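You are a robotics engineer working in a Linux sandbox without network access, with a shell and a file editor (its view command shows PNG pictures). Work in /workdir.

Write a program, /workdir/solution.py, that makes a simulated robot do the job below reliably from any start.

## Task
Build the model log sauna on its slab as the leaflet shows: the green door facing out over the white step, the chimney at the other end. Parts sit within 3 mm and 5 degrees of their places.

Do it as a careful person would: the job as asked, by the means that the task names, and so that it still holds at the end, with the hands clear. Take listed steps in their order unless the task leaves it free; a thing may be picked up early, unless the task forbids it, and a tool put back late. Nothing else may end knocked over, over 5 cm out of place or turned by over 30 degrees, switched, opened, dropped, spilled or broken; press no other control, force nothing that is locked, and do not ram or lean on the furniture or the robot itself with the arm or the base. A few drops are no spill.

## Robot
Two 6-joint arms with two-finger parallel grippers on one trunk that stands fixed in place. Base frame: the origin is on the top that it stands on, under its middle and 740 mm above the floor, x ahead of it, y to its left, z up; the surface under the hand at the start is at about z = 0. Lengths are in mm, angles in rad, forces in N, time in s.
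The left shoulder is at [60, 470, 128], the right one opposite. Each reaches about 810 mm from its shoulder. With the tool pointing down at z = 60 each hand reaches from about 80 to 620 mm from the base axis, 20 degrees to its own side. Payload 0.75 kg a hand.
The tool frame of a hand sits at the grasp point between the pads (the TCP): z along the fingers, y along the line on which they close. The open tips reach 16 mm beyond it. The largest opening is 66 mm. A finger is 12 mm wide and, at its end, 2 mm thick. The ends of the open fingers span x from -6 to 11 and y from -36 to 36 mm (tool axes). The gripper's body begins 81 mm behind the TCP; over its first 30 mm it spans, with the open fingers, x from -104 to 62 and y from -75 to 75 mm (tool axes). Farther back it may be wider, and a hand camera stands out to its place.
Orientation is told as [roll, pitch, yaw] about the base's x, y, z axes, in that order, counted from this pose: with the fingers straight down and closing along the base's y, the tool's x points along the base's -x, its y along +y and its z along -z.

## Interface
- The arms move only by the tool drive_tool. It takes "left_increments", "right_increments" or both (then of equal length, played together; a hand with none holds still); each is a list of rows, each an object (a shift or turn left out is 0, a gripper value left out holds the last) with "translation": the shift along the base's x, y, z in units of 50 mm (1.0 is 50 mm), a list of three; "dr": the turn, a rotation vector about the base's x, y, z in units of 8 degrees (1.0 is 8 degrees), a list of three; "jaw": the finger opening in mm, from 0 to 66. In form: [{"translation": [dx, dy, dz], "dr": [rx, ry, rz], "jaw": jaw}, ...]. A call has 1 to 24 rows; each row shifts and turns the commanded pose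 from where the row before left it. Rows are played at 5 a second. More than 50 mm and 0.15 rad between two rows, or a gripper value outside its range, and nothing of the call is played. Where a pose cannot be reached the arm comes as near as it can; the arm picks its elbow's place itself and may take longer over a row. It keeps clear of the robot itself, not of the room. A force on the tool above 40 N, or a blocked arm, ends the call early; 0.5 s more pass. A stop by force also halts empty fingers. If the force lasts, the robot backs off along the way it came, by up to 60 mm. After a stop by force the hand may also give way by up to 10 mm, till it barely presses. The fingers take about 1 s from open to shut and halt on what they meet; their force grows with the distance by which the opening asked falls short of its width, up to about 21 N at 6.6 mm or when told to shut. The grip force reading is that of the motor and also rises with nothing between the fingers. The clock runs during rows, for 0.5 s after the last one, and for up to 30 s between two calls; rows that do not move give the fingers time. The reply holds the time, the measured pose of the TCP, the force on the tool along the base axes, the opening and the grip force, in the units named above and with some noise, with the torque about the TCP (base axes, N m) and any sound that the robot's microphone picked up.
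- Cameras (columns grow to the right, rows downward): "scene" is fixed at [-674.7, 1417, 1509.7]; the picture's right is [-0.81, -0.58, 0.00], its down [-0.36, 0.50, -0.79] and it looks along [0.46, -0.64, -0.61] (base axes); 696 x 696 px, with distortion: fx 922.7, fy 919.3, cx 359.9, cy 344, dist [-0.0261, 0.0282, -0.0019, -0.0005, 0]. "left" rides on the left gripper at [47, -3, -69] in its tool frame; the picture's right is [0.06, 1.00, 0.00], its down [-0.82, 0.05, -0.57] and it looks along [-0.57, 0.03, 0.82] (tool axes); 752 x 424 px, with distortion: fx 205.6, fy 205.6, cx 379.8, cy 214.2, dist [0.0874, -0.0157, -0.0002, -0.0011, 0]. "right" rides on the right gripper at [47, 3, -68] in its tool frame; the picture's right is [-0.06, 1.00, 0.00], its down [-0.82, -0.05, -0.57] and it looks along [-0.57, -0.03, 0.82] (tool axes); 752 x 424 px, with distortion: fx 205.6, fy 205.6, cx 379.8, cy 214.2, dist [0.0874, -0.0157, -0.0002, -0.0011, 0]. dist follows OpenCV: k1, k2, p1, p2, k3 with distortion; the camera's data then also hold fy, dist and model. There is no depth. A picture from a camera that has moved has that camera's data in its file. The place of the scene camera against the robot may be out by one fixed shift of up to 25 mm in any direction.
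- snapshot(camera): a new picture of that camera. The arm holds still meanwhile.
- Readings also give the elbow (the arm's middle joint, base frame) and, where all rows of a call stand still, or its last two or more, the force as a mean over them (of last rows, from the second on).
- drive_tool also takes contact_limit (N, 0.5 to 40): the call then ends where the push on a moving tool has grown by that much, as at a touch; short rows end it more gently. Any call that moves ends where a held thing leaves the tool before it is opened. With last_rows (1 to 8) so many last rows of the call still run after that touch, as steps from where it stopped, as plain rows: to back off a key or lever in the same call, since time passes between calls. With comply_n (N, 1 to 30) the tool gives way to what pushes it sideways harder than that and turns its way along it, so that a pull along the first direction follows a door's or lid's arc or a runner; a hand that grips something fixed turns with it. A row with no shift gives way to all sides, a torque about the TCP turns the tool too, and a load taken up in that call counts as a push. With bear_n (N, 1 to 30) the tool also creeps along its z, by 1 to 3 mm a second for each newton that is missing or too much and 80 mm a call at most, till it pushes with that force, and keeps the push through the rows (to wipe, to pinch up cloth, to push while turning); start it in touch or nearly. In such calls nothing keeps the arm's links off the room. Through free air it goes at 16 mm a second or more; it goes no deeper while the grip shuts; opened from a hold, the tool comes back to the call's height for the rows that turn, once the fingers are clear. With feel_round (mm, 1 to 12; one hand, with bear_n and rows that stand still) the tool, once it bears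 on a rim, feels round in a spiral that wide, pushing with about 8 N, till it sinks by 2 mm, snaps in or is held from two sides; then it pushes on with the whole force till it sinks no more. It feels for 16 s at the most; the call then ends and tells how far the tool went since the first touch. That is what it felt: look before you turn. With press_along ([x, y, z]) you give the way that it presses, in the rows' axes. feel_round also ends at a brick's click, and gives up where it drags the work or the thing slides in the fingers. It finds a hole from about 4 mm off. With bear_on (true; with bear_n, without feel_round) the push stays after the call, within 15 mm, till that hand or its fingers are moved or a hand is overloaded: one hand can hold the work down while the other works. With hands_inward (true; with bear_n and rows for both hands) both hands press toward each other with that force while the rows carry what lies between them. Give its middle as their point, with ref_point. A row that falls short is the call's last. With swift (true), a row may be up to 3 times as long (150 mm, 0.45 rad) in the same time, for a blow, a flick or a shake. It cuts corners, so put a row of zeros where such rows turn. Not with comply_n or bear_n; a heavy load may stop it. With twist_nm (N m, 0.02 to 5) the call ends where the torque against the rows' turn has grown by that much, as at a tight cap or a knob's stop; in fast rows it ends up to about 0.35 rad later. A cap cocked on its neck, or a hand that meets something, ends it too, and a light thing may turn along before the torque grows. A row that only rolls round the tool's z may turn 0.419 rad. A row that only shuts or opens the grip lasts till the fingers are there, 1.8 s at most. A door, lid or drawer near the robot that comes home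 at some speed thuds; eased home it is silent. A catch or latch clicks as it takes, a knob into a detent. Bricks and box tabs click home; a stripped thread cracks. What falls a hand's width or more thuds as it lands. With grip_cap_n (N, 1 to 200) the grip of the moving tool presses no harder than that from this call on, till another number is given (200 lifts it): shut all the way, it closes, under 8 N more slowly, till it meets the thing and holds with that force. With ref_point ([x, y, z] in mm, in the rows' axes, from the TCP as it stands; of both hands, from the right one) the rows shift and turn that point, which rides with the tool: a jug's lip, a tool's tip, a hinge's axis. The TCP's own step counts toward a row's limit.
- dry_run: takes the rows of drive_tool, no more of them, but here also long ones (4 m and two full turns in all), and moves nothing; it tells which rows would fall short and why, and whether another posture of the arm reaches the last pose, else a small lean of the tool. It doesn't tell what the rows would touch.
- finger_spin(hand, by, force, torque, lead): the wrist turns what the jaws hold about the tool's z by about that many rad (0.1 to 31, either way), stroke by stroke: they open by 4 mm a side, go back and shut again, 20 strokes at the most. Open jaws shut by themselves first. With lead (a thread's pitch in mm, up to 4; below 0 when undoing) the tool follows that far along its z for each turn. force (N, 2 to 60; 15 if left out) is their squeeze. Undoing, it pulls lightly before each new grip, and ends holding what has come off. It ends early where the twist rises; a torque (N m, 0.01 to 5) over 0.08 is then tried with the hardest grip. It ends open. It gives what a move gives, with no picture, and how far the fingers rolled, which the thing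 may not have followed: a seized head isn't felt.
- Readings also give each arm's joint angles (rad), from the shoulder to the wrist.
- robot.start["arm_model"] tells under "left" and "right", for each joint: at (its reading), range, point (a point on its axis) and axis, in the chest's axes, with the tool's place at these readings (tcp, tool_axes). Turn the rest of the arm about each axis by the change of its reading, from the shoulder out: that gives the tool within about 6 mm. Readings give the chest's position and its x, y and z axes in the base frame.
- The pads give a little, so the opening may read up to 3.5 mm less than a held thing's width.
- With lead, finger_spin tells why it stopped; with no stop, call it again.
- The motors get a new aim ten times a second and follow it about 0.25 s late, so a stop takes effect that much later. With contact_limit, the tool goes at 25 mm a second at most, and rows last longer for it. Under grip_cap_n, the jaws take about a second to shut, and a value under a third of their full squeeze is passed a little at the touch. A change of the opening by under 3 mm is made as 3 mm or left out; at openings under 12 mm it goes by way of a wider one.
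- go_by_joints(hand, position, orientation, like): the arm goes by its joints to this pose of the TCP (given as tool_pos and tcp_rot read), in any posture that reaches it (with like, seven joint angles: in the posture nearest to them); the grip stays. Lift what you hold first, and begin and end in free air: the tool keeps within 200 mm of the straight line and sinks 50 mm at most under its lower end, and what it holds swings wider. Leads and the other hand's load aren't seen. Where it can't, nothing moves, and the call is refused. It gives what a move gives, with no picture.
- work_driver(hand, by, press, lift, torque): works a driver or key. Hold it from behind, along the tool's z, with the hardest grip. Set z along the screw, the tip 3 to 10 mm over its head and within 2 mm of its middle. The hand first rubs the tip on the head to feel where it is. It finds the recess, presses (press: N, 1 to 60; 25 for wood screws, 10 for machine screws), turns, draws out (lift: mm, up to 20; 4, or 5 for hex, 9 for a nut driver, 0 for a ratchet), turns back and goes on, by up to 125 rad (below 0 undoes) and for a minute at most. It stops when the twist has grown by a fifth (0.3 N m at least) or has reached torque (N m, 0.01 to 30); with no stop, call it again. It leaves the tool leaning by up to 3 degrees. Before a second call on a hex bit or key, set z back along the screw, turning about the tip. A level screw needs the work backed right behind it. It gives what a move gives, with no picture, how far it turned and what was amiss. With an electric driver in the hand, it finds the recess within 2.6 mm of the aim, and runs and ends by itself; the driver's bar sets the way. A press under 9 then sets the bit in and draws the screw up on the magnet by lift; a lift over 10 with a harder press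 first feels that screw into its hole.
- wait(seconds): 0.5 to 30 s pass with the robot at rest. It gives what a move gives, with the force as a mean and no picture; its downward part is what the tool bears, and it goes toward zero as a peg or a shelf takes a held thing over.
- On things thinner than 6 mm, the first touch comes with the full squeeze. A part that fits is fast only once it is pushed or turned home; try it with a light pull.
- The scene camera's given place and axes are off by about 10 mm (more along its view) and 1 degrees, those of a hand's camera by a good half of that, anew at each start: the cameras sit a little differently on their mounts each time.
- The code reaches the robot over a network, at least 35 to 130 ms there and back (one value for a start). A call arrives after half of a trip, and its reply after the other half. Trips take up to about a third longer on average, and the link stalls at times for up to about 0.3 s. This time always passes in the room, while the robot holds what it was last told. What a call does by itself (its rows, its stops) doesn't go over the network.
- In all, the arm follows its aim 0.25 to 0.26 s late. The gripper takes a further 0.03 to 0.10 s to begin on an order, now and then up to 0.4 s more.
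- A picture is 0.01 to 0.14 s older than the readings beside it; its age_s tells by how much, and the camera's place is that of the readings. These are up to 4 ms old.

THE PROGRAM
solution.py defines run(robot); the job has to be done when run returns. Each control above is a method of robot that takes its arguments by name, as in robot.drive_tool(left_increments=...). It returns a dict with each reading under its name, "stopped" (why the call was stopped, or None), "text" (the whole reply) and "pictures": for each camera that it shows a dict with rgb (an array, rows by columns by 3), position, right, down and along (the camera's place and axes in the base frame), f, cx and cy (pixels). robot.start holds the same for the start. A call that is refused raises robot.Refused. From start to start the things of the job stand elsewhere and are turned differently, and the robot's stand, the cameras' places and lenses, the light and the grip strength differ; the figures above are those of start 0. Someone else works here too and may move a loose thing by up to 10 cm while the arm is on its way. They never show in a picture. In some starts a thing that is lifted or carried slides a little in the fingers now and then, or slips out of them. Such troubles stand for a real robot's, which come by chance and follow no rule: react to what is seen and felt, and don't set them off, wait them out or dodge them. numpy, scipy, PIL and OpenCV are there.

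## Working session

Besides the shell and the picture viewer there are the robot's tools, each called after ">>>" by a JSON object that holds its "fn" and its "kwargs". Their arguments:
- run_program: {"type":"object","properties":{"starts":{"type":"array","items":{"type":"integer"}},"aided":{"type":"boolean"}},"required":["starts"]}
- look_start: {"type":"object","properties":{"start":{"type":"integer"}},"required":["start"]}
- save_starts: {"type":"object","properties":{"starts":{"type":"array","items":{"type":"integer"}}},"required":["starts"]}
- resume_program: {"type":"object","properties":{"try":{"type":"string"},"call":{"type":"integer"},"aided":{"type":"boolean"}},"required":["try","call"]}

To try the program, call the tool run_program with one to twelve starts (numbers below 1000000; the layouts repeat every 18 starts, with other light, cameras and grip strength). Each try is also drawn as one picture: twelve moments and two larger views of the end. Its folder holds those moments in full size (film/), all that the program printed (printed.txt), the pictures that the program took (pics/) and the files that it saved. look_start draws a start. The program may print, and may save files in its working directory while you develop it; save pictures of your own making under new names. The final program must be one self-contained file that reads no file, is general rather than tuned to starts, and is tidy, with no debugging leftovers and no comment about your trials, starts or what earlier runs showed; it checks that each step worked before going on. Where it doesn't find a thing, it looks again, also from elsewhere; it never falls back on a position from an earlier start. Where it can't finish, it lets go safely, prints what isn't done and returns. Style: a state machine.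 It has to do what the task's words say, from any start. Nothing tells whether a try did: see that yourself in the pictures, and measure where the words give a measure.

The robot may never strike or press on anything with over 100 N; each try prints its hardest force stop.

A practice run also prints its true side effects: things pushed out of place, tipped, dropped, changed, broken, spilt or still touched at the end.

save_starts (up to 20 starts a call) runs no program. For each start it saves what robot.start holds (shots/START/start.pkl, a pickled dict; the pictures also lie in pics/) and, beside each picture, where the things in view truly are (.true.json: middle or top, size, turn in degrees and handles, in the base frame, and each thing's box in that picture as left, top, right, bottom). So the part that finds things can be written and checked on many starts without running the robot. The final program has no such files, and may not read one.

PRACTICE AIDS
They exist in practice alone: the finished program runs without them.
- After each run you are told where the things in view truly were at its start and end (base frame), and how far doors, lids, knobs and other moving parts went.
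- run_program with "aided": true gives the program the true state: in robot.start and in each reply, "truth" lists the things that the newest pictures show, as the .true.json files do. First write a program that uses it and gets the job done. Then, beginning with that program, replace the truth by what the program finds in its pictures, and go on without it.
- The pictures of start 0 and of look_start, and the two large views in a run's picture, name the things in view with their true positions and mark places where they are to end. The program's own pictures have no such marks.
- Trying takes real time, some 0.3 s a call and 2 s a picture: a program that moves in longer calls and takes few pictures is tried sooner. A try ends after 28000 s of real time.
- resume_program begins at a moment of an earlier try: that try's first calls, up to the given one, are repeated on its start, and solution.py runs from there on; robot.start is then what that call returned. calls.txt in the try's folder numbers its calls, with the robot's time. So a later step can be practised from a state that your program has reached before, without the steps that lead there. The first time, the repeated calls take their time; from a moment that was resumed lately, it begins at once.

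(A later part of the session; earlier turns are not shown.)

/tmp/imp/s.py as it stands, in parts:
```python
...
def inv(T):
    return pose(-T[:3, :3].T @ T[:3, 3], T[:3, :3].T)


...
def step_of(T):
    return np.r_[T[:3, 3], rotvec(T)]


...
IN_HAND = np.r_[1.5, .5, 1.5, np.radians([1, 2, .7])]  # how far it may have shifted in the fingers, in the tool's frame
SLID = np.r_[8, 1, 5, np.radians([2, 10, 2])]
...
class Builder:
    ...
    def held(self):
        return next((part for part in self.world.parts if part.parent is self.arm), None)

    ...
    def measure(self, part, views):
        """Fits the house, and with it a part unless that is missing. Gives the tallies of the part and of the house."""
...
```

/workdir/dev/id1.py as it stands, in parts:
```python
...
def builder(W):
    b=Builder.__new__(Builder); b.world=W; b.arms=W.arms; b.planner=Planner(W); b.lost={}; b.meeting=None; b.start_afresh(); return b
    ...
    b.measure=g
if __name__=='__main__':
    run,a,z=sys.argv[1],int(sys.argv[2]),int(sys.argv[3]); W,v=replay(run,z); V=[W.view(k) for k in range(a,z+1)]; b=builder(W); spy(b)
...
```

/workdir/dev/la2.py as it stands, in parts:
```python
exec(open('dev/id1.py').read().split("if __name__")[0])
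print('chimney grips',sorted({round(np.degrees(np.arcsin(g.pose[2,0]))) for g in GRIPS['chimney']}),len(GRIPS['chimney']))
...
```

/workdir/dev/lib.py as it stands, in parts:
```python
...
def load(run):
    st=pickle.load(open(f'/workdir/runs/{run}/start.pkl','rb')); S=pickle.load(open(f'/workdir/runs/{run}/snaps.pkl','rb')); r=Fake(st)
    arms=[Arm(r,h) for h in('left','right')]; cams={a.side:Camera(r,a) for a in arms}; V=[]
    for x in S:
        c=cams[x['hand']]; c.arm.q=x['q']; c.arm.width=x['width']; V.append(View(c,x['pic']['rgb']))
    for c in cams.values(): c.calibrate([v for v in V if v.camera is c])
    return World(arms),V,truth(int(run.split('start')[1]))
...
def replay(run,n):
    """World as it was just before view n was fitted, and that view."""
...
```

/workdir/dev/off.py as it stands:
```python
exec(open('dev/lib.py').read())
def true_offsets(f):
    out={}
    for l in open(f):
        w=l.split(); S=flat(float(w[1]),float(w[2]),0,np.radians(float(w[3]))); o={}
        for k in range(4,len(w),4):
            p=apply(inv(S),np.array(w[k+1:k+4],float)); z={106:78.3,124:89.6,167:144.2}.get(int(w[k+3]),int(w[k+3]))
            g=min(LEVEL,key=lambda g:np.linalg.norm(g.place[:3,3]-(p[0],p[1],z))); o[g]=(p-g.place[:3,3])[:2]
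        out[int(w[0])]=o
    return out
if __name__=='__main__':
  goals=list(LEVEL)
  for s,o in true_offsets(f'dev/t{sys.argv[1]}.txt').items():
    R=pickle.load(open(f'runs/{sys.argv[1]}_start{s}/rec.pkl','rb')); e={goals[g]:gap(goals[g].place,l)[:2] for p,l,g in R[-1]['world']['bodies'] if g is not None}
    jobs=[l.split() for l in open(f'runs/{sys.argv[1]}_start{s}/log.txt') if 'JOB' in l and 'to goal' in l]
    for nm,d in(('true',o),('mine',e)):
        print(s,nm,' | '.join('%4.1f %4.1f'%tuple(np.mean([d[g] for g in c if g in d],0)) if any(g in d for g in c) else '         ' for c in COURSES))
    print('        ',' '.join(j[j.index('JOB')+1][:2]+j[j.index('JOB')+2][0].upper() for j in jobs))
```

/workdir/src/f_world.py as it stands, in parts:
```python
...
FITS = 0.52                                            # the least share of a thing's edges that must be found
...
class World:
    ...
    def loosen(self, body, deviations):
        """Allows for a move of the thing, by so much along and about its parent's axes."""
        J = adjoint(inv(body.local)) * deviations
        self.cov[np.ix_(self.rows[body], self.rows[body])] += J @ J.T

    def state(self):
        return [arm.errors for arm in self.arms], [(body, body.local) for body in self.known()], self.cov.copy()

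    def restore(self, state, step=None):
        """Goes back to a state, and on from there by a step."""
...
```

```bash
cd /workdir; cp -r src /tmp/src_025; dev/L 025_start247 415 548 170 | grep -v "glide\|settle" | head -150
```

```text
[ 416  729.6]   load True in hand [ 1.3 -0.1  2.1  0.1 -0.4  0.3] to seat [ 4.   8.4 51.1  0.3 -1.2 -0. ] w 18.7
[ 419  732.8]   load True in hand [ 1.7 -0.1  1.6  0.  -0.2  0.2] to seat [ 0.2 -1.7  3.7 -0.6 -0.4 -0. ] w 18.7
[ 419  732.8] SEAT
[ 421  734.8] RELEASE
[ 422  736.0]   jaws 38 37.9
[ 423  737.4] VERIFY
[ 425  738.5] CHOOSE
[ 425  738.5] JOB lo2 right cost 0.5 lean -7 at [0.  0.  0.5] from [180.3  38.2  11.7] to goal [55.  8. 78.]
[ 425  738.5] APPROACH
[ 429  752.3] GRIP
[ 434  759.1]   jaws 0 18.7
[ 434  759.1] LIFT
[ 437  761.6]   load True in hand [-0.5  0.1  2.3 -0.  -0.3  0. ] to seat  w 18.7
[ 437  761.6] CARRY
[ 438  766.8] ALIGN
[ 440  767.9]   load True in hand [-0.2  0.1  2.3  0.  -0.5  0. ] to seat [ 0.5  2.5 42.1 -0.6  0.6  0.6] w 18.7
[ 444  772.2]   load True in hand [ -0.4  14.9   9.3  89.7   0.9 -11. ] to seat [-0.5 -0.3  1.9 91.7 -2.   1.4] w 18.7
[ 444  772.2] SET_ASIDE
[ 444  772.2] OFFER
[ 444  772.2] MEET cost 13.6 [200.  160.  111.5] giver z [-2.7  7.3 -6.3] taker z [-2.7 -7.3 -6.3] at [48.   0.   0.5] lean 30
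[ 448  805.4]   load True in hand [ -0.7  15.4   9.3  89.9   1.2 -10.7] to seat  w 18.7
[ 448  805.4] TAKE_OVER
[ 451  815.1] NOTE left hand out of reach, approached as far as the arm can: row 1 (row 1: joint 6 at its end (1 is at the shoulder); short by 9.0 mm and 0.0 rad)
[ 454  817.4] NOTE left hand out of reach, approached as far as the arm can: row 1 (row 1: joint 6 at its end (1 is at the shoulder); short by 8.0 mm and 0.0 rad)
[ 454  817.4] RECOVER
[ 455  819.0] SEPARATE
[ 456  820.2]   jaws 56 55.7
[ 462  832.5]   load True in hand [ -0.9  14.9   9.3  89.3   1.7 -10.3] to seat  w 18.7
[ 462  832.5] SET_ASIDE
[ 462  832.5] OFFER
[ 462  832.5] MEET cost 14.1 [200.  160.  115.9] giver z [-2.7  7.3 -6.3] taker z [-2.7 -7.3 -6.3] at [48.   0.   0.5] lean 38
[ 465  860.6]   load True in hand [ -1.1  15.4   9.2  89.4   1.2 -10.6] to seat  w 18.7
[ 465  860.6] TAKE_OVER
[ 467  869.0] NOTE left hand out of reach, approached as far as the arm can: row 5 (row 5: joint 6 at its end (1 is at the shoulder); short by 3.0 mm and 0.07 rad)
[ 468  869.9] NOTE left hand out of reach, approached as far as the arm can: row 1 (row 1: joint 6 at its end (1 is at the shoulder); short by 11.0 mm and 0.017 rad)
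[ 471  872.2] NOTE left hand out of reach, approached as far as the arm can: row 1 (row 1: joint 6 at its end (1 is at the shoulder); short by 9.0 mm and 0.0 rad)
[ 471  872.2] RECOVER
[ 472  873.8] SEPARATE
[ 473  875.0]   jaws 56 55.7
[ 479  887.2]   load True in hand [-0.1 14.8  8.4 85.7  1.8 -9.9] to seat  w 18.7
[ 479  887.2] SET_ASIDE
[ 479  887.2] OFFER
[ 479  887.2] MEET cost 13.6 [200.  160.  111.7] giver z [-2.8  7.  -6.5] taker z [-2.8 -7.  -6.5] at [48.   0.   0.5] lean 30
[ 482  910.9]   load True in hand [ -1.2  15.4   8.4  85.8   1.2 -10.2] to seat  w 18.7
[ 482  910.9] TAKE_OVER
[ 485  920.2] NOTE left hand out of reach, approached as far as the arm can: row 1 (row 1: joint 6 at its end (1 is at the shoulder); short by 10.0 mm and 0.0 rad)
[ 488  922.5] NOTE left hand out of reach, approached as far as the arm can: row 1 (row 1: joint 6 at its end (1 is at the shoulder); short by 10.0 mm and 0.0 rad)
[ 488  922.5] RECOVER
[ 489  924.1] SEPARATE
[ 490  925.3]   jaws 56 55.7
[ 496  937.3]   load True in hand [-1.1 14.6  7.7 82.8  1.4 -9.6] to seat  w 18.7
[ 496  937.3] SET_ASIDE
[ 496  937.3] OFFER
[ 496  937.3] MEET cost 13.8 [200.  160.  128.6] giver z [-2.7  7.3 -6.3] taker z [-2.7 -7.3 -6.3] at [48.   0.   0.5] lean 22
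[ 500  974.7]   load True in hand [   7.    14.7    9.4   14.4 -133.9  118.3] to seat  w 18.7
[ 500  974.7] TAKE_OVER
[ 505  986.5] RECOVER
[ 506  988.5] SEPARATE
[ 507  990.1]   jaws 56 55.7
[ 513 1003.0]   load True in hand [   7.2   14.5    9.4   14.5 -133.9  118.6] to seat  w 18.7
[ 513 1003.0] SET_ASIDE
[ 513 1003.0] OFFER
[ 513 1003.0] MEET cost 14.2 [200.  160.  128.3] giver z [-2.7  7.3 -6.3] taker z [-2.7 -7.3 -6.3] at [48.   0.   0.5] lean 22
[ 516 1033.5]   load True in hand [   7.1   14.9    9.4   14.4 -133.9  118.6] to seat  w 18.7
[ 516 1033.5] TAKE_OVER
[ 521 1045.5] RECOVER
[ 522 1047.5] SEPARATE
[ 523 1048.8]   jaws 56 55.7
[ 529 1061.7]   load True in hand [   6.9   15.     9.4   14.4 -133.7  118.7] to seat  w 18.7
[ 529 1061.7] SET_ASIDE
[ 529 1061.7] OFFER
[ 529 1061.7] MEET cost 14.2 [200.  160.  127.2] giver z [-2.5  7.6 -6. ] taker z [-2.5 -7.6 -6. ] at [-48.    0.    0.5] lean 30
[ 532 1084.8]   load True in hand [   7.2   14.8    9.4   14.9 -133.9  118.7] to seat  w 18.7
[ 532 1084.8] TAKE_OVER
[ 540 1097.0]   jaws 0 22.8
[ 540 1097.0] SEPARATE
[ 541 1098.2]   jaws 37 36.7
[ 546 1108.5]   load True in hand [-7.7  0.2  2.5 -0.4  0.7  1. ] to seat  w 22.3
[ 546 1108.5] SET_ASIDE
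[ 546 1108.5] OFFER
[ 546 1108.5] MEET cost 8.2 [260. 160. 110.] giver z [-2.7 -4.9 -8.3] taker z [ 2.7  4.9 -8.3] at [30.   0.   0.5] lean 38
```

```bash
cd /workdir; export OMP_NUM_THREADS=1 OPENBLAS_NUM_THREADS=1; cat > dev/t025.txt <<'E'
242 309 5 -81 L 308 61 30 L 326 -48 30 D 247 -6 66 S 386 17 66 L 308 60 54 L 327 -48 78 D 246 -6 42 S 386 17 42 L 308 60 78 L 326 -49 54 G 387 17 106 G 248 -6 106 B 318 6 126 R 318 6 124 C 367 14 167
243 339 -16 -88 L 345 39 30 L 349 -71 30 D 277 -18 66 S 418 -13 66 L 346 39 54 L 349 -71 54 D 276 -18 42 S 417 -13 42 L 345 39 78 L 349 -71 78 G 277 -19 106 B 347 -17 126 R 348 -16 124 C 398 -15 167
244 304 25 88 L 298 80 30 L 294 -30 30 D 367 23 66 S 226 28 66 L 298 81 54 L 294 -30 54 D 367 23 42 S 226 28 42 L 297 80 78 L 294 -30 78 G 225 27 106 G 366 22 106 B 296 24 126 R 297 24 124 C 247 26 167
245 289 -25 -90 L 297 29 78 L 297 -80 30 D 226 -25 66 S 367 -26 66 L 297 30 30 L 297 -80 54 D 226 -24 42 S 368 -25 42 L 297 30 54 L 297 -81 78 G 367 -27 106 G 227 -26 106 B 297 -27 126 R 297 -27 124 C 347 -27 167
246 316 -42 -98 L 332 11 30 L 316 -98 30 D 254 -33 66 S 394 -53 66 L 333 11 54 L 317 -98 54 D 254 -33 42 S 394 -54 42 L 332 11 78 L 317 -98 78 G 394 -53 106 G 255 -33 106 B 324 -42 126 R 325 -43 124 C 375 -50 167
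248 328 -1 -87 L 334 55 30 L 340 -55 30 D 265 -4 66 S 406 4 66 L 333 55 54 L 340 -55 54 D 265 -4 42 S 406 4 42 L 333 55 78 L 340 -55 78 G 406 5 106 G 266 -4 106 B 336 1 126 R 337 0 124 C 386 3 167
249 302 -2 2 L 246 4 30 L 356 8 54 D 304 -65 66 L 356 8 30 L 246 4 78 D 303 -65 42 L 246 4 54 L 356 8 78 G 303 -65 106 B 301 6 126 R 301 5 124
250 220 -51 -107 L 244 0 30 L 212 -105 30 D 160 -32 66 S 295 -74 66 L 244 0 54 L 211 -105 54 D 160 -31 42 S 295 -74 42 L 244 -1 78 L 211 -106 78 G 160 -33 106 G 295 -74 106 B 227 -54 126 R 227 -53 124 C 274 -68 167
251 250 15 83 L 248 70 30 L 235 -39 30 D 312 7 66 S 172 24 66 L 249 71 54 L 235 -39 54 D 312 7 42 S 172 24 42 L 249 70 78 L 235 -40 78 G 172 23 106 G 312 6 106 B 242 14 126 R 242 15 124 C 192 21 167
252 308 8 -90 L 317 63 30 L 316 -47 30 D 246 8 42 S 388 8 66 L 317 63 54 L 317 -47 54 D 246 8 66 S 387 8 42 L 318 62 78 L 318 -48 78 G 247 7 106 B 318 8 126 R 318 7 124 C 369 7 167
253 266 -2 -109 L 292 47 30 L 256 -57 30 D 207 20 66 S 340 -28 42 L 292 49 78 L 256 -56 54 D 207 19 42 S 340 -27 66 L 256 -55 78 L 292 48 54 G 208 20 106 G 340 -26 106
E
python dev/off.py 025
```

```text
242 true -0.2  0.1 |  0.6 -1.0 |  0.8 -0.0 |  0.7 -0.5 |  0.3  0.6 |  0.8  0.5 |  0.4  1.0 |  0.4  1.0 |  0.2  0.7
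242 mine -0.3 -0.1 | -0.1 -0.3 |  0.1 -0.4 |  0.3 -0.2 |  0.3  0.4 | -0.0  0.4 | -0.0  0.3 |  0.3  1.6 |  0.1  1.4
         loR loL shR doL loL loR shR doL loR loL gaR gaL beL roR chL
243 true  0.3 -0.0 | -0.2 -0.5 |  0.3  0.5 | -0.2  0.5 |  0.3 -0.0 |  0.8 -0.1 |  1.3 -0.0 |  0.3  1.0 |  1.1  1.0
243 mine  0.0 -0.4 | -0.2 -0.4 | -0.5 -0.4 | -0.3 -0.2 | -0.1  0.5 | -0.2  0.1 |  0.7  0.0 |  0.1  0.7 |  0.2  0.5
         loR loL doL shR loR loL doL shR loR loL gaR gaL beL roR chL
244 true -0.3 -0.0 |  0.2 -0.5 |  0.2  0.0 |  0.2 -0.5 | -0.3  0.5 | -0.8  0.5 | -1.3 -0.0 | -1.2 -1.0 | -1.0 -1.0
244 mine  0.2 -0.1 |  0.5  0.1 |  0.1 -0.4 |  0.3 -0.1 |  0.6  0.1 |  0.7  0.3 |  0.6  0.2 | -0.1 -1.0 | -0.1 -1.2
         loL loR shR doL loL loL loR doL shR loL loR gaL gaR beL roR chL
245 true  0.0  0.0 | -0.5  0.0 |  0.0  0.0 |  0.5 -0.5 |  1.0  0.0 |  1.5  0.0 |  2.0  0.0 |  2.0  0.0 |  2.0  0.0
245 mine -0.2  0.1 | -0.4  0.5 | -0.5  0.1 |  0.0  0.1 |  0.6 -0.1 |  0.6 -0.1 |  1.1  0.1 |  1.5  0.4 |  1.5  0.2
         loR loL shR doL loR loL loL doL shR loR loL gaR gaL gaL beL roR chL
246 true  0.4  0.1 |  0.4  0.1 |  0.2  1.1 | -0.1  0.1 |  0.3  0.6 | -0.2  0.6 | -1.1 -0.1 | -0.3  1.1 | -0.3  1.5
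246 mine -0.1 -0.1 |  0.2 -0.2 |  0.2  0.1 |  0.6  0.2 |  0.6 -0.1 |  0.1  0.0 | -0.2 -0.2 |  0.4  0.7 |          
         loR loR loL doL shR loR loL loL shR doL loR loL gaR gaL beL roR chR
248 true -0.5  1.0 | -0.6 -0.5 | -0.6  0.5 | -0.6 -0.5 | -0.6  0.5 | -1.1  0.1 | -1.6  0.1 | -0.5  1.0 | -1.0  0.1
248 mine  0.0  0.1 | -0.1 -0.2 | -0.1 -0.3 | -0.2 -0.2 | -0.0 -0.1 | -0.1 -0.3 | -0.7 -0.4 | -1.0  0.3 | -1.0  0.1
         loL loR doL doL shR loR loL shR doL loR loL gaR gaL beL beR roR chL
249 true -0.7  0.0 | -1.2 -1.0 | -0.7  0.0 | -0.2 -1.0 | -0.7  0.0 | -1.2 -1.0 | -0.7  0.0 | -0.8 -1.0 |          
249 mine -0.1  0.3 |  0.1  0.3 | -0.1  0.1 |  0.2  0.3 |  0.1  0.6 | -0.3  0.7 | -0.5 -0.0 |           |          
         loL loL loL shR doL loL loR loR shR doL loR loR gaR gaL beL roR roL
250 true -0.9  0.1 | -0.8 -0.4 | -0.8 -0.4 | -0.3 -0.2 |  0.2 -0.1 |  0.2 -0.1 |  0.8 -0.4 | -0.1 -0.7 |  0.5 -1.4
250 mine -0.2  0.0 | -0.3  0.0 | -0.4 -0.1 | -0.3  0.1 |  0.4  0.2 |  0.3  0.5 |  0.7  0.2 | -0.1 -0.9 | -0.3 -1.1
         loR loL loL shR doL loR loL doL shR loR loL gaR gaL beL roR chL
251 true -0.5  0.5 | -0.5  0.0 |  0.0  0.1 | -0.5  0.0 | -1.0 -0.1 | -1.5 -0.1 | -2.0 -0.2 | -1.0 -0.1 | -1.1  0.3
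251 mine -0.3  0.1 |  0.1 -0.1 |  0.2 -0.1 |  0.3 -0.1 |  0.3 -0.3 |  0.2 -0.2 | -0.4  0.3 | -0.3 -0.2 | -0.1 -0.3
         loL loL loR shR doL loL loR shR doL loL loR gaL gaR beL roR chL
252 true  0.0  0.5 |  0.0  0.5 |  0.0  1.0 |  0.0  1.0 |  1.0  2.0 |  1.0  1.0 |  0.0  2.0 |  1.0  2.0 |  1.0  3.0
252 mine -0.2 -0.3 | -0.1 -0.1 | -0.1  0.4 |  0.1  0.2 | -0.2  0.7 |  0.3  0.7 | -0.5  0.4 |  1.3  1.5 |  1.3  1.4
         loL loR doL shR loR loL doL shR loL loR gaR gaL beL roR roL chL
253 true  0.2  0.5 | -0.1 -0.1 | -0.7  0.2 | -1.0 -0.4 | -1.7 -0.1 | -1.7 -0.1 |           |           |          
253 mine -0.3 -0.1 | -0.0  0.3 |  0.2  0.0 | -0.2  0.1 | -0.6 -0.4 | -0.7 -0.2 |           |           |          
         loL loR doL shR loL loR loL loR shR doL loL loL loR gaL gaR
```

```bash
cd /workdir; export OMP_NUM_THREADS=1 OPENBLAS_NUM_THREADS=1; grep -n "fit v" runs/025_start247/log.txt | awk '$2>=436 && $2<=450' | cut -c1-230 | head -40; ls runs/025_start247/ | head -5; python - <<'E'
import pickle
R=pickle.load(open('/workdir/runs/025_start247/rec.pkl','rb'))
print([(i,r['call'],r['state']) for i,r in enumerate(R) if 430<r['call']<560])
E
sed -n 278,303p src/i_main.py; dev/L 025_start247 546 665 150 | grep -v "glide\|settle\|fit" | head -60
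```

```text
596:[ 437  761.6]   fit v92 sl:0.74/184 lo3:0.92/7 do6:0.34/36 view [0.2 0.4 0.1 0.  0.  0. ]
597:[ 437  761.6]   fit v92 sl:0.74/183 lo3:1.00/7 do6:0.31/36 lo2:0.94/111 view [0.3 0.4 0.1 0.  0.  0. ]
602:[ 440  767.9]   fit v93 sl:0.85/38 lo0:0.49/64 lo1:0.55/14 lo3:0.00/0 lo4:0.53/39 lo5:0.00/0 do7:0.75/6 sh8:0.50/1 sh9:0.61/2 view [ 0.   0.   0.2 -0.   0.   0. ]
603:[ 440  767.9]   fit v93 sl:0.85/38 lo0:0.49/64 lo1:0.54/14 lo3:0.00/0 lo4:0.53/39 lo5:0.00/0 do7:0.76/6 sh8:0.50/1 sh9:0.63/3 lo2:0.89/103 view [ 0.   0.   0.2 -0.   0.   0. ]
607:[ 444  772.2]   fit v94 sl:0.92/42 lo0:0.48/40 lo1:0.33/14 lo3:0.00/0 lo4:0.36/43 lo5:0.00/0 sh8:0.47/5 sh9:0.15/1 view [ 0.2 -0.1  0.1  0.   0.1  0. ]
608:[ 444  772.2]   fit v94 sl:0.92/42 lo0:0.48/40 lo1:0.33/14 lo3:0.00/0 lo4:0.36/43 lo5:0.00/0 sh8:0.47/5 sh9:0.15/1 lo2:0.51/97 view [ 0.2 -0.1  0.1  0.   0.1  0. ]
609:[ 444  772.2]   fit v94 sl:0.91/42 lo0:0.48/40 lo1:0.33/14 lo3:0.00/0 lo4:0.35/43 lo5:0.00/0 sh8:0.47/5 sh9:0.15/1 lo2:0.52/100 view [ 0.2 -0.1  0.1  0.   0.1  0. ]
610:[ 444  772.2]   fit v94 sl:0.91/41 lo0:0.48/40 lo1:0.33/14 lo3:0.00/0 lo4:0.35/43 lo5:0.00/0 sh8:0.47/5 sh9:0.15/1 lo2:0.57/95 view [ 0.2 -0.1  0.1  0.   0.1  0. ]
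611:[ 444  772.2]   fit v94 sl:0.91/42 lo0:0.48/40 lo1:0.33/14 lo3:0.00/0 lo4:0.36/43 lo5:0.00/0 sh8:0.50/4 sh9:0.15/1 lo2:0.93/97 view [ 0.2 -0.1  0.1  0.   0.1  0. ]
612:[ 444  772.2]   fit v94 sl:0.91/42 lo0:0.48/40 lo1:0.33/14 lo3:0.00/0 lo4:0.36/43 lo5:0.00/0 sh8:0.50/4 sh9:0.15/1 lo2:0.92/97 view [ 0.2 -0.1  0.1  0.   0.1  0. ]
618:[ 448  805.4]   fit v95 lo2:0.91/109 view [0. 0. 0. 0. 0. 0.]
619:[ 448  805.4]   fit v95 lo2:0.81/110 view [0. 0. 0. 0. 0. 0.]
calls.txt
film
film.png
log.txt
o020.jpg
[(92, 437, 'lift'), (93, 440, 'align'), (94, 444, 'align'), (95, 448, 'offer'), (96, 453, 'take_over'), (97, 462, 'separate'), (98, 465, 'offer'), (99, 470, 'take_over'), (100, 479, 'separate'), (101, 482, 'offer'), (102, 487, 'take_over'), (103, 496, 'separate'), (104, 500, 'offer'), (105, 505, 'take_over'), (106, 513, 'separate'), (107, 516, 'offer'), (108, 521, 'take_over'), (109, 529, 'separate'), (110, 532, 'offer'), (111, 536, 'take_over'), (112, 546, 'separate'), (113, 549, 'offer'), (114, 555, 'take_over')]
                        other.goal = None
                self.forget(part)

    def watch_load(self):
        """Takes a picture to learn how the held part lies against the hand and the house; tells whether it was seen."""
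        world, part, view = self.world, self.held(), self.glance()
        if self.hand_empty():
            return False
        state, fits = world.state(), []
        rolls = [] if self.meeting or self.askew() else (0, np.pi / 2, -np.pi / 2) if part.kind in LOGS else [0]
        for doubt, roll, handicap in [(IN_HAND, None, 0), (SLID, None, 0.05)] + [(None, roll, 0.1) for roll in rolls]:
            world.restore(state)
            if roll is not None:
                world.put(part, rolled(inv(self.job.grip.pose), roll), ROLLED, self.arm)
            unseen = world.state()
            if roll is None:
                world.loosen(part, doubt)
            score = self.measure(part, [view])[0].score - handicap
            if score <= FITS:
                world.restore(unseen)
            fits.append((max(score, FITS - handicap) - self.width_misfit(part), score > FITS, world.state()))
            if fits[-1][0] > 0.75:
                break
        _, seen, best = max(fits, key=lambda fit: fit[0])
        world.restore(best)
        return seen
[ 546 1108.5]   load True in hand [-7.7  0.2  2.5 -0.4  0.7  1. ] to seat  w 22.3
[ 546 1108.5] SET_ASIDE
[ 546 1108.5] OFFER
[ 546 1108.5] MEET cost 8.2 [260. 160. 110.] giver z [-2.7 -4.9 -8.3] taker z [ 2.7  4.9 -8.3] at [30.   0.   0.5] lean 38
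[ 549 1140.5]   load True in hand [-7.7  0.1  2.5 -0.   0.8  0.8] to seat  w 22.3
[ 549 1140.5] TAKE_OVER
[ 555 1157.7] RECOVER
[ 556 1159.8] SEPARATE
[ 557 1161.6]   jaws 55 54.7
[ 564 1179.9]   load True in hand [-7.8  0.1  2.5  0.4  0.9  0.8] to seat  w 22.1
[ 564 1179.9] SET_ASIDE
[ 564 1179.9] OFFER
[ 564 1179.9] MEET cost 8.6 [200.   80.  115.3] giver z [ 0.  -5.6 -8.3] taker z [-0.   5.6 -8.3] at [30.   0.   0.5] lean 38
[ 567 1213.8]   load True in hand [-8.   0.1  2.6  0.5  1.2  0.8] to seat  w 22.1
[ 567 1213.8] TAKE_OVER
[ 572 1225.0] RECOVER
[ 573 1227.0] SEPARATE
[ 574 1228.2]   jaws 56 55.7
[ 580 1240.1]   load True in hand [-8.1  0.1  2.7  0.7  1.2  0.9] to seat  w 22.1
[ 580 1240.1] SET_ASIDE
[ 580 1240.1] OFFER
[ 580 1240.1] MEET cost 8.6 [260.  160.  119.9] giver z [ 0.  -5.6 -8.3] taker z [-0.   5.6 -8.3] at [30.   0.   0.5] lean 38
[ 583 1262.0]   load True in hand [-7.7  0.1  2.9  0.7  4.3  0.8] to seat  w 22.1
[ 583 1262.0] TAKE_OVER
[ 588 1272.6] RECOVER
[ 589 1274.5] SEPARATE
[ 590 1275.7]   jaws 56 55.7
[ 596 1287.2]   load True in hand [-7.8  0.1  2.9  0.7  4.6  0.8] to seat  w 22.1
[ 596 1287.2] SET_ASIDE
[ 596 1287.2] OFFER
[ 596 1287.2] MEET cost 8.2 [200. 160. 110.] giver z [-5.6 -3.7 -7.4] taker z [ 0.1  6.7 -7.4] at [30.   0.   0.5] lean 38
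[ 599 1314.2]   load True in hand [-8.   0.1  3.   0.7  4.7  0.8] to seat  w 22.1
[ 599 1314.2] TAKE_OVER
[ 601 1323.0] NOTE right hand out of reach, approached as far as the arm can: row 6 (row 6: joint 6 at its end (1 is at the shoulder); short by 11.0 m
[ 602 1324.2] NOTE right hand out of reach, approached as far as the arm can: row 3 (row 3: joint 6 at its end (1 is at the shoulder); short by 13.0 m
[ 605 1326.9] NOTE right hand out of reach, approached as far as the arm can: row 3 (row 3: joint 6 at its end (1 is at the shoulder); short by 12.0 m
[ 605 1326.9] RECOVER
[ 606 1328.5] SEPARATE
[ 607 1330.2]   jaws 56 55.7
[ 613 1343.1]   load True in hand [-7.3  0.3  2.8 -1.3  4.  -0.5] to seat  w 22.1
[ 613 1343.1] SET_ASIDE
[ 613 1343.1] OFFER
[ 613 1343.1] MEET cost 8.5 [200. 160. 110.] giver z [-3.  -6.4 -7.1] taker z [-3.   6.4 -7.1] at [15.  -0.   0.5] lean -45
[ 616 1376.4]   load True in hand [-7.9  0.2  2.9 -1.2  4.8 -0.5] to seat  w 22.1
[ 616 1376.4] TAKE_OVER
[ 620 1385.6] RECOVER
[ 621 1387.6] SEPARATE
[ 622 1388.8]   jaws 56 55.7
[ 627 1398.7]   load True in hand [-11.1  -0.1   5.2  -0.8   0.4  -1. ] to seat  w 22.1
[ 627 1398.7] SET_ASIDE
[ 627 1398.7] OFFER
[ 627 1398.7] MEET cost 8.6 [260. 160. 110.] giver z [-2.9 -5.4 -7.9] taker z [ 2.9  5.4 -7.9] at [15.  -0.   0.5] lean -45
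[ 630 1430.0]   load True in hand [-8.3  0.3  3.1 -1.2  4.9 -0.4] to seat  w 22.1
[ 630 1430.0] TAKE_OVER
[ 638 1444.4]   jaws 0 22.1
[ 638 1444.4] SEPARATE
[ 639 1445.8]   jaws 40 40.3
[ 644 1455.1]   load True in hand [-0.3  0.1 -6.4 -0.5  1.1 -0.3] to seat  w 22.1
[ 644 1455.1] SET_ASIDE
[ 644 1455.1] CARRY
```

```bash
cd /workdir; dev/L 025_start253 205 290 190 | grep -v "glide\|settle" | head -70; echo ......; dev/L 025_start253 395 440 190 | grep -v "glide\|settle" | head -40
```

```text
[ 208  367.8]   load True in hand [-1.2 -0.   1.3  0.1 -0.7  0. ] to seat [ 0.8 -0.2  8.1  0.2 -0.9  0. ] w 18.9
[ 208  367.8] SEAT
[ 210  371.0] RELEASE
[ 211  373.1]   jaws 38 37.7
[ 212  374.6] VERIFY
[ 214  375.7]   seated True [ 0.1 -0.3  1.   0.  -0.5  0. ]
[ 214  375.7] CHOOSE
[ 214  375.7] JOB lo2 left cost 0.4 lean 0 at [0.  0.  0.5] from [323.1 213.4  11.7] to goal [-55.   8.  54.]
[ 214  375.7] APPROACH
[ 220  399.9]   FORGET lo1 [308.2 264.9  11.7]
[ 220  399.9] SEARCH
[ 232  428.6]   LOCATE lo1 10 True (array([365.4, 251.6,  11.7]), 'z axis', array([ 0., -0., 10.]))
[ 232  428.6] CHOOSE
[ 232  428.6] JOB lo4 right cost 0.5 lean 0 at [0.  0.  0.5] from [ 368.8 -203.8   11.5] to goal [55.  8. 54.]
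[ 232  428.6] APPROACH
[ 236  467.3] GRIP
[ 239  471.6]   jaws 0 18.9
[ 239  471.6] LIFT
[ 242  474.2]   load True in hand [ 1.4  0.1  1.6 -0.  -0.1 -0.1] to seat  w 18.9
[ 242  474.2] CARRY
[ 243  478.3] ALIGN
[ 245  479.4]   load True in hand [ 1.5  0.1  1.7 -0.  -0.3 -0.1] to seat [ 0.2 -4.2 45.3 -0.3 -0.4  0.3] w 18.9
[ 254  487.9]   load True in hand [ 1.2  0.1  1.8  0.1 -0.3 -0.1] to seat [-0.3  1.   8.4  0.6 -0.1 -0. ] w 18.9
[ 254  487.9] SEAT
[ 256  491.0] RELEASE
[ 257  493.7]   jaws 38 37.7
[ 258  495.2] VERIFY
[ 260  496.3]   seated True [-0.4  0.2  0.6  0.   0.2 -0.1]
[ 260  496.3] CHOOSE
[ 260  496.3] JOB lo1 left cost 0.9 lean -7 at [15.  -0.   0.5] from [365.4 251.6  11.7] to goal [-55.   8.  54.]
[ 260  496.3] APPROACH
[ 265  514.6] GRIP
[ 269  519.8]   jaws 0 18.9
[ 269  519.8] LIFT
[ 272  522.4]   load False in hand [ 0.6  0.  -0.   0.   0.   0. ] to seat  w 0.0
[ 272  522.4] RECOVER
[ 273  524.2]   FORGET lo1 [367.3 251.1  52.3]
[ 274  524.7] STOPPED stopped in row 1 (left hand): the held thing left the tool; the commanded pose is now the measured one | t: 524.7 left_tool_pos: [381.2, 246.8, 61.7] left_tcp_rot: [0.0
[ 274  524.7] RECOVER
[ 276  527.9]   jaws 38 38.1
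[ 277  529.2] CHOOSE
[ 277  529.2] SEARCH
[ 289  557.8]   FORGET lo2 [323.2 213.3  11.4]
[ 289  557.8]   LOCATE lo1 11 True (array([368.6, 231.5,   9.5]), 'z axis', array([ 0.7, 10. ,  0. ]))
[ 289  557.8]   LOCATE lo2 8 True (array([323. , 212.5,  11.7]), 'z axis', array([ 0.,  0., 10.]))
[ 289  557.8] CHOOSE
[ 289  557.8] JOB lo0 right cost 3.9 lean 22 at [0.  0.  0.5] from [ 301.9 -273.7   12.1] to goal [-55.   8.  54.]
[ 289  557.8] APPROACH
......
[ 396  780.7]   load True in hand [ 1.   0.2  0.4  0.3 -0.6 -0.2] to seat [-1.2  0.3  7.3  0.4  0.3 -0.2] w 18.9
[ 396  780.7] SEAT
[ 398  783.0] RELEASE
[ 399  784.2]   jaws 38 37.7
[ 400  785.6] VERIFY
[ 402  786.8] CHOOSE
[ 402  786.8] JOB lo1 left cost 0.5 lean 0 at [0.  0.  0.5] from [368.9 231.1  10. ] to goal [-55.   8.  78.]
[ 402  786.8] APPROACH
[ 405  795.5] GRIP
[ 410  801.4]   jaws 0 22.2
[ 410  801.4] LIFT
[ 413  804.0]   load True in hand [ 1.3  8.2  8.5 90.   0.1  0. ] to seat  w 22.2
[ 413  804.0] CARRY
[ 413  804.0] SET_ASIDE
[ 413  804.0] OFFER
[ 413  804.0] MEET cost 15.3 [200.  160.  120.5] giver z [-2.8 -7.1 -6.5] taker z [-2.8  7.1 -6.5] at [-48.    0.    0.5] lean 38
[ 416  828.1]   load True in hand [   4.4    7.8    8.5   -0.3  127.2 -127.3] to seat  w 22.2
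[ 416  828.1] TAKE_OVER
[ 425  847.0]   jaws 0 18.9
[ 425  847.0] SEPARATE
[ 426  848.4]   jaws 40 40.3
[ 432  860.2]   load True in hand [ 1.   0.2  0.4  0.7  0.2 -0.5] to seat  w 18.9
[ 432  860.2] SET_ASIDE
[ 432  860.2] CARRY
[ 434  873.5] ALIGN
[ 436  874.6]   load True in hand [ 1.2  0.2  0.1  0.5  0.3 -0.4] to seat [ 0.9  0.4 44.4 -0.3  2.1 -0.3] w 18.9
```

```bash
cd /workdir; export OMP_NUM_THREADS=1 OPENBLAS_NUM_THREADS=1; python dev/mo.py 025_start247 v93,v94,o94,v95,o96,o105,o111,o112,o114 3 1.1 "(130,60,630,424)"; dev/L 025_start247 448 456 200; dev/L 025_start247 549 556 200;  dev/L 025_start247 567 573 200; cat src/e_arm.py
```

```text
[ 448  805.4]   load True in hand [ -0.7  15.4   9.3  89.9   1.2 -10.7] to seat  w 18.7
[ 448  805.4] TAKE_OVER
[ 451  815.1] NOTE left hand out of reach, approached as far as the arm can: row 1 (row 1: joint 6 at its end (1 is at the shoulder); short by 9.0 mm and 0.0 rad)
[ 454  817.4] NOTE left hand out of reach, approached as far as the arm can: row 1 (row 1: joint 6 at its end (1 is at the shoulder); short by 8.0 mm and 0.0 rad)
[ 454  817.4] RECOVER
[ 455  819.0] SEPARATE
[ 456  820.2]   jaws 56 55.7
[ 549 1140.5]   load True in hand [-7.7  0.1  2.5 -0.   0.8  0.8] to seat  w 22.3
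[ 549 1140.5] TAKE_OVER
[ 555 1157.7] RECOVER
[ 556 1159.8] SEPARATE
[ 567 1213.8]   load True in hand [-8.   0.1  2.6  0.5  1.2  0.8] to seat  w 22.1
[ 567 1213.8] TAKE_OVER
[ 572 1225.0] RECOVER
[ 573 1227.0] SEPARATE
# ---------------------------------------------------------------- moving an arm

PLAY = np.array([4.5, 12, 6, 1.5, 1.5, 4]) / 1000      # how far each joint trails its command, rad
SCATTER = np.array([.7, 2, 3, 2.5, 2.5, 3]) / 1000     # how exactly it makes a small step, rad
SLIP = np.array([1.4, 2.5, 3.5, 4, 4, 4]) / 1000     # a joint that has moved this far is sliding, rad
OPEN = 66.
# Points of the hand, in the tool's frame, and how far the robot keeps each of them from the arm's own foot.
BULK = np.array([(x, s * y, z, keep) for x, y, z, keep in ((1, 37, -65, 160), (-130, 45, -112, 95), (119, 27, -73, 73)) for s in (-1, 1)])


class Stopped(Exception):
    """A move ended early: the tool met something or lost what it held."""


def between(A, B, share):
    """The pose that lies this share of the straight way from A to B."""
    turn = pose(turn=share * rotvec(B @ inv(A)))[:3, :3]
    return pose(A[:3, 3] + share * (B[:3, 3] - A[:3, 3]), turn @ A[:3, :3])


def gap(A, B):
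    """Shift and turn from A to B along the world's axes."""
    return np.r_[B[:3, 3] - A[:3, 3], rotvec(B @ inv(A))]


def raised(T, height):
    return pose((0, 0, height)) @ T


class Arm:
    """One arm. Poses are true poses in the world; the errors of its readings are learnt from pictures."""

    def __init__(self, robot, side):
        self.robot, self.side, self.sign = robot, side, 1 if side == 'left' else -1
        self.chain = Chain(robot.start, side)
        self.aim = read_tool(robot.start, side)
        self.errors, self.lead, self.troubles = np.zeros(23), np.zeros(6), []
        self.take(robot.start)

    def take(self, reply):
        self.q = self.chain.solve(read_tool(reply, self.side))
        self.width, self.time = reply[self.side + '_gripper_width'], reply['t']

    def ends(self):
        """The errors at the shoulder and at the tool."""
        shoulder = pose(self.chain.shoulder)
        return shoulder @ nudge(np.r_[self.errors[6:11], 0]) @ inv(shoulder), nudge(self.errors[11:17] + self.errors[17:])

    def tool(self, q=None):
        base, tip = self.ends()
        return base @ self.chain.tool((self.q if q is None else q) + self.errors[:6]) @ tip

    def sensitivity(self, q):
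        """The tool's step, in its own frame, for a change of each error."""
        at_shoulder = adjoint(inv(self.tool(q)) @ pose(self.chain.shoulder))[:, :5]
        return np.hstack([self.chain.jacobian(q + self.errors[:6]), at_shoulder, np.eye(6), np.eye(6)])

    def joints(self, T):
        base, tip = self.ends()
        return self.chain.solve(inv(base) @ T @ inv(tip)) - self.errors[:6]

    def command(self, q):
        """About the command that holds the joints at these angles: the farther out the tool is, the lower it hangs."""
        T = self.chain.tool(q)
        return raised(T, 0.035 * self.radius(T) - 13)

    def slack(self, T):
        """Reach to spare at this pose, both for the true arm and for its command."""
        base, tip = self.ends()
        return min(self.chain.slack(inv(base) @ T @ inv(tip)), self.chain.slack(self.command(self.joints(T))))

    def foot_room(self, T):
        """How much nearer to the arm's own foot the hand could come."""
        points = apply(self.command(self.joints(T)), BULK[:, :3])
        return (np.linalg.norm(points - (*self.chain.shoulder[:2], 11), axis=1) - BULK[:, 3]).min()

    def overreach(self, T):
        """By how much (mm) a pose would have to come nearer to be reached with ease."""
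        bend = self.chain.solve(self.command(self.joints(T)))[4]
        return max(0, 5 - self.slack(T), 60 * (bend + 0.06 - self.chain.limits[4, 1]))

    def radius(self, T):
        return np.linalg.norm(T[:2, 3] - self.chain.shoulder[:2])

    def drawn_in(self, T, by):
        return pose(np.r_[unit(self.chain.shoulder[:2] - T[:2, 3]) * max(by, 0), 0]) @ T

    def within_reach(self, T):
        """The pose drawn in toward the shoulder as far as need be; where that does not help, the wrist is eased."""
        for _ in range(16):
            excess, spare = self.overreach(T), self.radius(T) - 280
            if not excess:
                break
            if spare > 1:
                T = self.drawn_in(T, min(excess + 2, spare))
            else:
                T = pose(T[:3, 3], self.tool(self.joints(T) - 0.05 * np.eye(6)[4])[:3, :3])
        return T

    def at_ease(self, T):
        """Whether a pose is clear of the arm's own foot and of the joints' ends."""
        q = self.joints(T)
        return not self.overreach(T) and self.foot_room(T) > 10 and (abs(q - self.chain.limits.mean(1)) < np.ptp(self.chain.limits, axis=1) / 2 - 0.15).all()

    def drive(self, aims, jaw=None, still=0, **options):
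        """Plays commanded poses, cut into rows that the robot accepts."""
        rows, q, aimed = [], self.q, self.chain.solve(self.aim)
        for A, B in zip([self.aim] + aims, aims):
            step = gap(A, B)
            count = int(max(np.linalg.norm(step[:3]) / 45, np.linalg.norm(step[3:]) / 0.14)) + 1
            rows += [dict(translation=(step[:3] / 50 / count).tolist(), dr=(step[3:] / np.radians(8) / count).tolist())] * count
        rows += [dict(translation=[0, 0, 0])] * still
        if jaw is not None:
            rows[0] = dict(rows[0], jaw=float(jaw))
        self.aim = aims[-1] if aims else self.aim
        for first in range(0, len(rows), 24):
            reply = self.robot.drive_tool(**{self.side + '_increments': rows[first:first + 24]}, **options)
            self.take(reply)
            if reply['stopped']:
                self.aim, self.lead = read_tool(reply, self.side), np.zeros(6)
                raise Stopped(reply['stopped'])
            if 'out of reach' in reply['text']:
                self.aim, self.lead = self.command(self.q), np.zeros(6)
                return
        moved = self.q - q
        self.lead = self.lead + self.chain.solve(self.aim) - aimed - moved
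        sliding = np.where(abs(moved) > 0.02, 1, np.sign(moved) == np.sign(self.lead)) * abs(moved) > SLIP
        self.lead = np.where(sliding, np.sign(moved) * PLAY, self.lead)

    def travel(self, poses, **options):
        """A long, quick move; it ends within about a centimetre."""
        drift = gap(self.command(self.q), self.aim)[:3]
        self.aim = pose(drift.clip(-7, 7) - drift) @ self.aim
        self.drive([self.command(self.joints(T)) for T in poses], **options)
        self.lead = self.lead / 2

    def must_be_near(self, T, distance):
        if np.linalg.norm(gap(self.tool(), T) * (1, 1, 1, 150, 150, 150)) > distance:
            raise Stopped('the arm did not get there')

    def aims_for(self, steps):
        """Commands for these joint steps from here; each begins by taking up the joints' play."""
        heading = np.sign(steps[-1])
        onward = heading * np.maximum(PLAY - heading * self.lead, np.where(abs(steps[-1]) < SLIP, SLIP / 2, 0))
        way = np.where(heading != 0, onward, self.lead.clip(-0.6 * PLAY, 0.6 * PLAY) - self.lead)
        return [self.chain.tool(self.chain.solve(self.aim) + way + step) for step in steps]

    def glide(self, T, stride=12., **options):
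        """A short, straight move; it ends within a few millimetres."""
        here = self.tool()
        count = int(np.linalg.norm(gap(here, T)[:3]) / stride) + 1
        self.drive(self.aims_for([self.joints(between(here, T, (k + 1) / count)) - self.q for k in range(count)]), **options)

    def settle(self, T, within, point=(0, 0, 0), tries=12):
        """Brings a point of the tool to its place in T, within (x, y, z, roll, pitch, yaw); tells whether it got there."""
        for _ in range(tries):
            self.must_be_near(T, 35)
            here = self.tool() @ pose(point)
            miss = gap(here, T @ pose(point)) / within
            if abs(miss).max() < 1:
                return True
            J = adjoint(pose(turn=here[:3, :3]) @ pose(-np.array(point))) @ self.chain.jacobian(self.q) / np.c_[within]
            self.drive(self.aims_for([self.best_step(J, miss)]))
        return False

    def best_step(self, J, miss):
        """Of the steps that would end within bounds, the one likely to leave the least miss; joints that are not needed stay still."""
        choices = []
        for used in list(itertools.product((False, True), repeat=6))[1:]:
            step, used = np.zeros(6), np.array(used)
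            step[used] = np.linalg.lstsq(J[:, used], miss, rcond=None)[0]
            scatter = used * (SCATTER + 0.1 * (PLAY - np.sign(step) * self.lead).clip(0) + 0.03 * abs(step))
            left = J @ step - miss
            choices.append((abs(left).max() > 0.85, (left ** 2).sum() + ((J * scatter) ** 2).sum(), step.tolist()))
        return np.array(min(choices)[2])

    def above(self, T, height):
        """The pose from which the shoulder alone lowers the tool by this height into T."""
        return self.tool(self.joints(T) - self.dip(T, height))

    def dip(self, T, height):
        return np.eye(6)[1] * height / self.radius(T)

    def lower(self, height):
        """Lowers the tool by the shoulder alone, so that the other joints stay where friction holds them."""
        count, sag = int(abs(height) / 4) + 1, self.chain.solve(self.aim) - self.q - self.lead
        self.drive(self.aims_for([self.dip(self.tool(), height * (k + 1) / count) for k in range(count)]))
        self.lead = self.chain.solve(self.aim) - self.q - sag

    def jaws(self, width):
        self.drive([], jaw=width, still=2)
```

View /workdir/v/a.png

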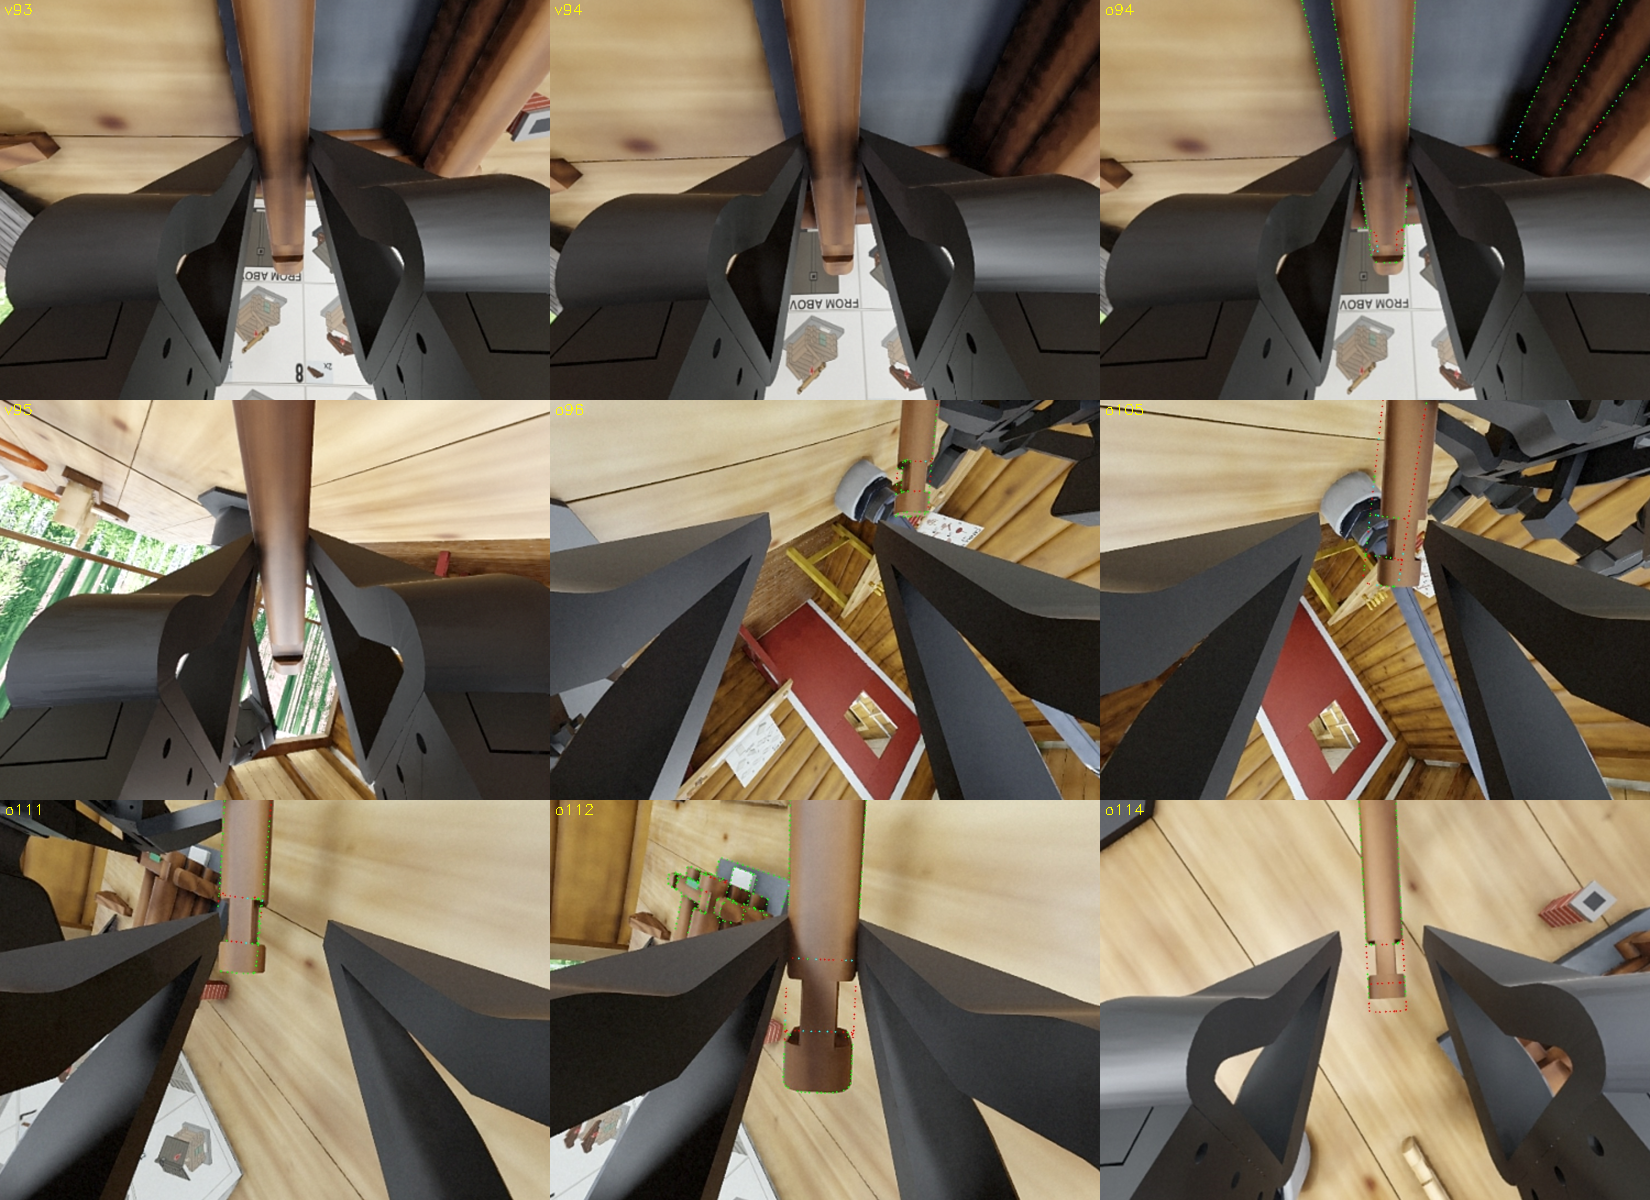

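```bash
cd /workdir; export OMP_NUM_THREADS=1 OPENBLAS_NUM_THREADS=1; cat > dev/wl1.py <<'E'
exec(open('dev/id1.py').read().split("if __name__")[0])
run,n=sys.argv[1],int(sys.argv[2]); W,v=replay(run,n); b=builder(W); b.arm=v.arm; p=b.held(); print('FITS',FITS,'w',v.width)
st=W.state(); ims=[]
for doubt in (IN_HAND,SLID):
    W.restore(st); L=p.local; W.loosen(p,doubt); t=b.measure(p,[v])[0]; print(t.score,t.seen,step_of(inv(L)@p.local)*np.r_[1,1,1,57,57,57])
    o=W.outline; im=cv2.resize((255*(v.rgb/255.)**.8).astype(np.uint8),None,fx=4,fy=4,interpolation=cv2.INTER_CUBIC)
    for q,w,m in zip(o.pixel,o.weight/o.worth,o.miss): cv2.circle(im,tuple(np.round(((q+.5)*4-.5)).astype(int).tolist()),2,(0,255,0) if w>.5 and abs(m)<2 else (0,255,255) if w>0 and abs(m)<2 else (255,0,0),-1)
    ims.append(im[0:1300,1200:1900])
cv2.imwrite('v/a.png',np.hstack(ims)[...,::-1])
E
python dev/wl1.py 025_start247 94; grep -n "FITS *=" src/*.py; sed -n '/    def fit/,/def check/p' src/f_world.py
```

```text
FITS 0.52 w 18.7
0.5149001514311444 97.30000000000001 [ 0.02 -0.02  0.   -0.01 -0.07 -0.03]
0.5151051713466674 100.30000000000001 [ 0.38 -0.02 -0.05 -0.05  0.02 -0.01]
src/f_world.py:11:FITS = 0.52                                            # the least share of a thing's edges that must be found
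    def fit(self, view, members, widest=30.):
        """Updates all that is known from the members' edges in a view. Gives a tally for each of them."""
        view.arm.errors = np.r_[view.arm.errors[:-6], np.zeros(6)]
        self.doubt(self.rows[view.arm][-6:], VIEW_SPREAD)
        before, image, step = self.state(), view.image(), np.zeros(len(self.cov))
        share, rounds_left = 1., 2
        while rounds_left:
            outline, slopes = self.trace(view, members)
            J = slopes()
            reach = (share * np.minimum(2.5 * np.sqrt(((J @ self.cov) * J).sum(1).clip(0)), widest)).clip(2.5)
            outline.match(image, view.clear(), reach)
            J, scale = slopes(), np.maximum(0.7, reach / 3)
            weight = outline.weight / (scale ** 2 + outline.miss ** 2) / 6
            H = J.T @ (J * weight[:, None])
            after = np.linalg.solve(np.eye(len(H)) + self.cov @ H, self.cov)
            step = after @ (H @ step - J.T @ (weight * outline.miss))
            self.restore(before, step)
            share, rounds_left = share * 0.65, rounds_left - (reach.max(initial=0) < 3)
        self.cov = (after + after.T) / 2
        self.outline = outline
        counts = np.c_[outline.weight * (abs(outline.miss) < 2), outline.worth]
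        tallies = {}
        for body in members:
            own, marked = outline.body == body, (outline.material == MARKS.get(body.kind)).sum(1) == 1
            tallies[body] = Tally(np.c_[J[:, self.rows[body][[0, 1, 5]]] ** 2, own & marked, own].T @ counts)
        return tallies

    def check(self, view, members, needed=FITS, widest=30.):
```

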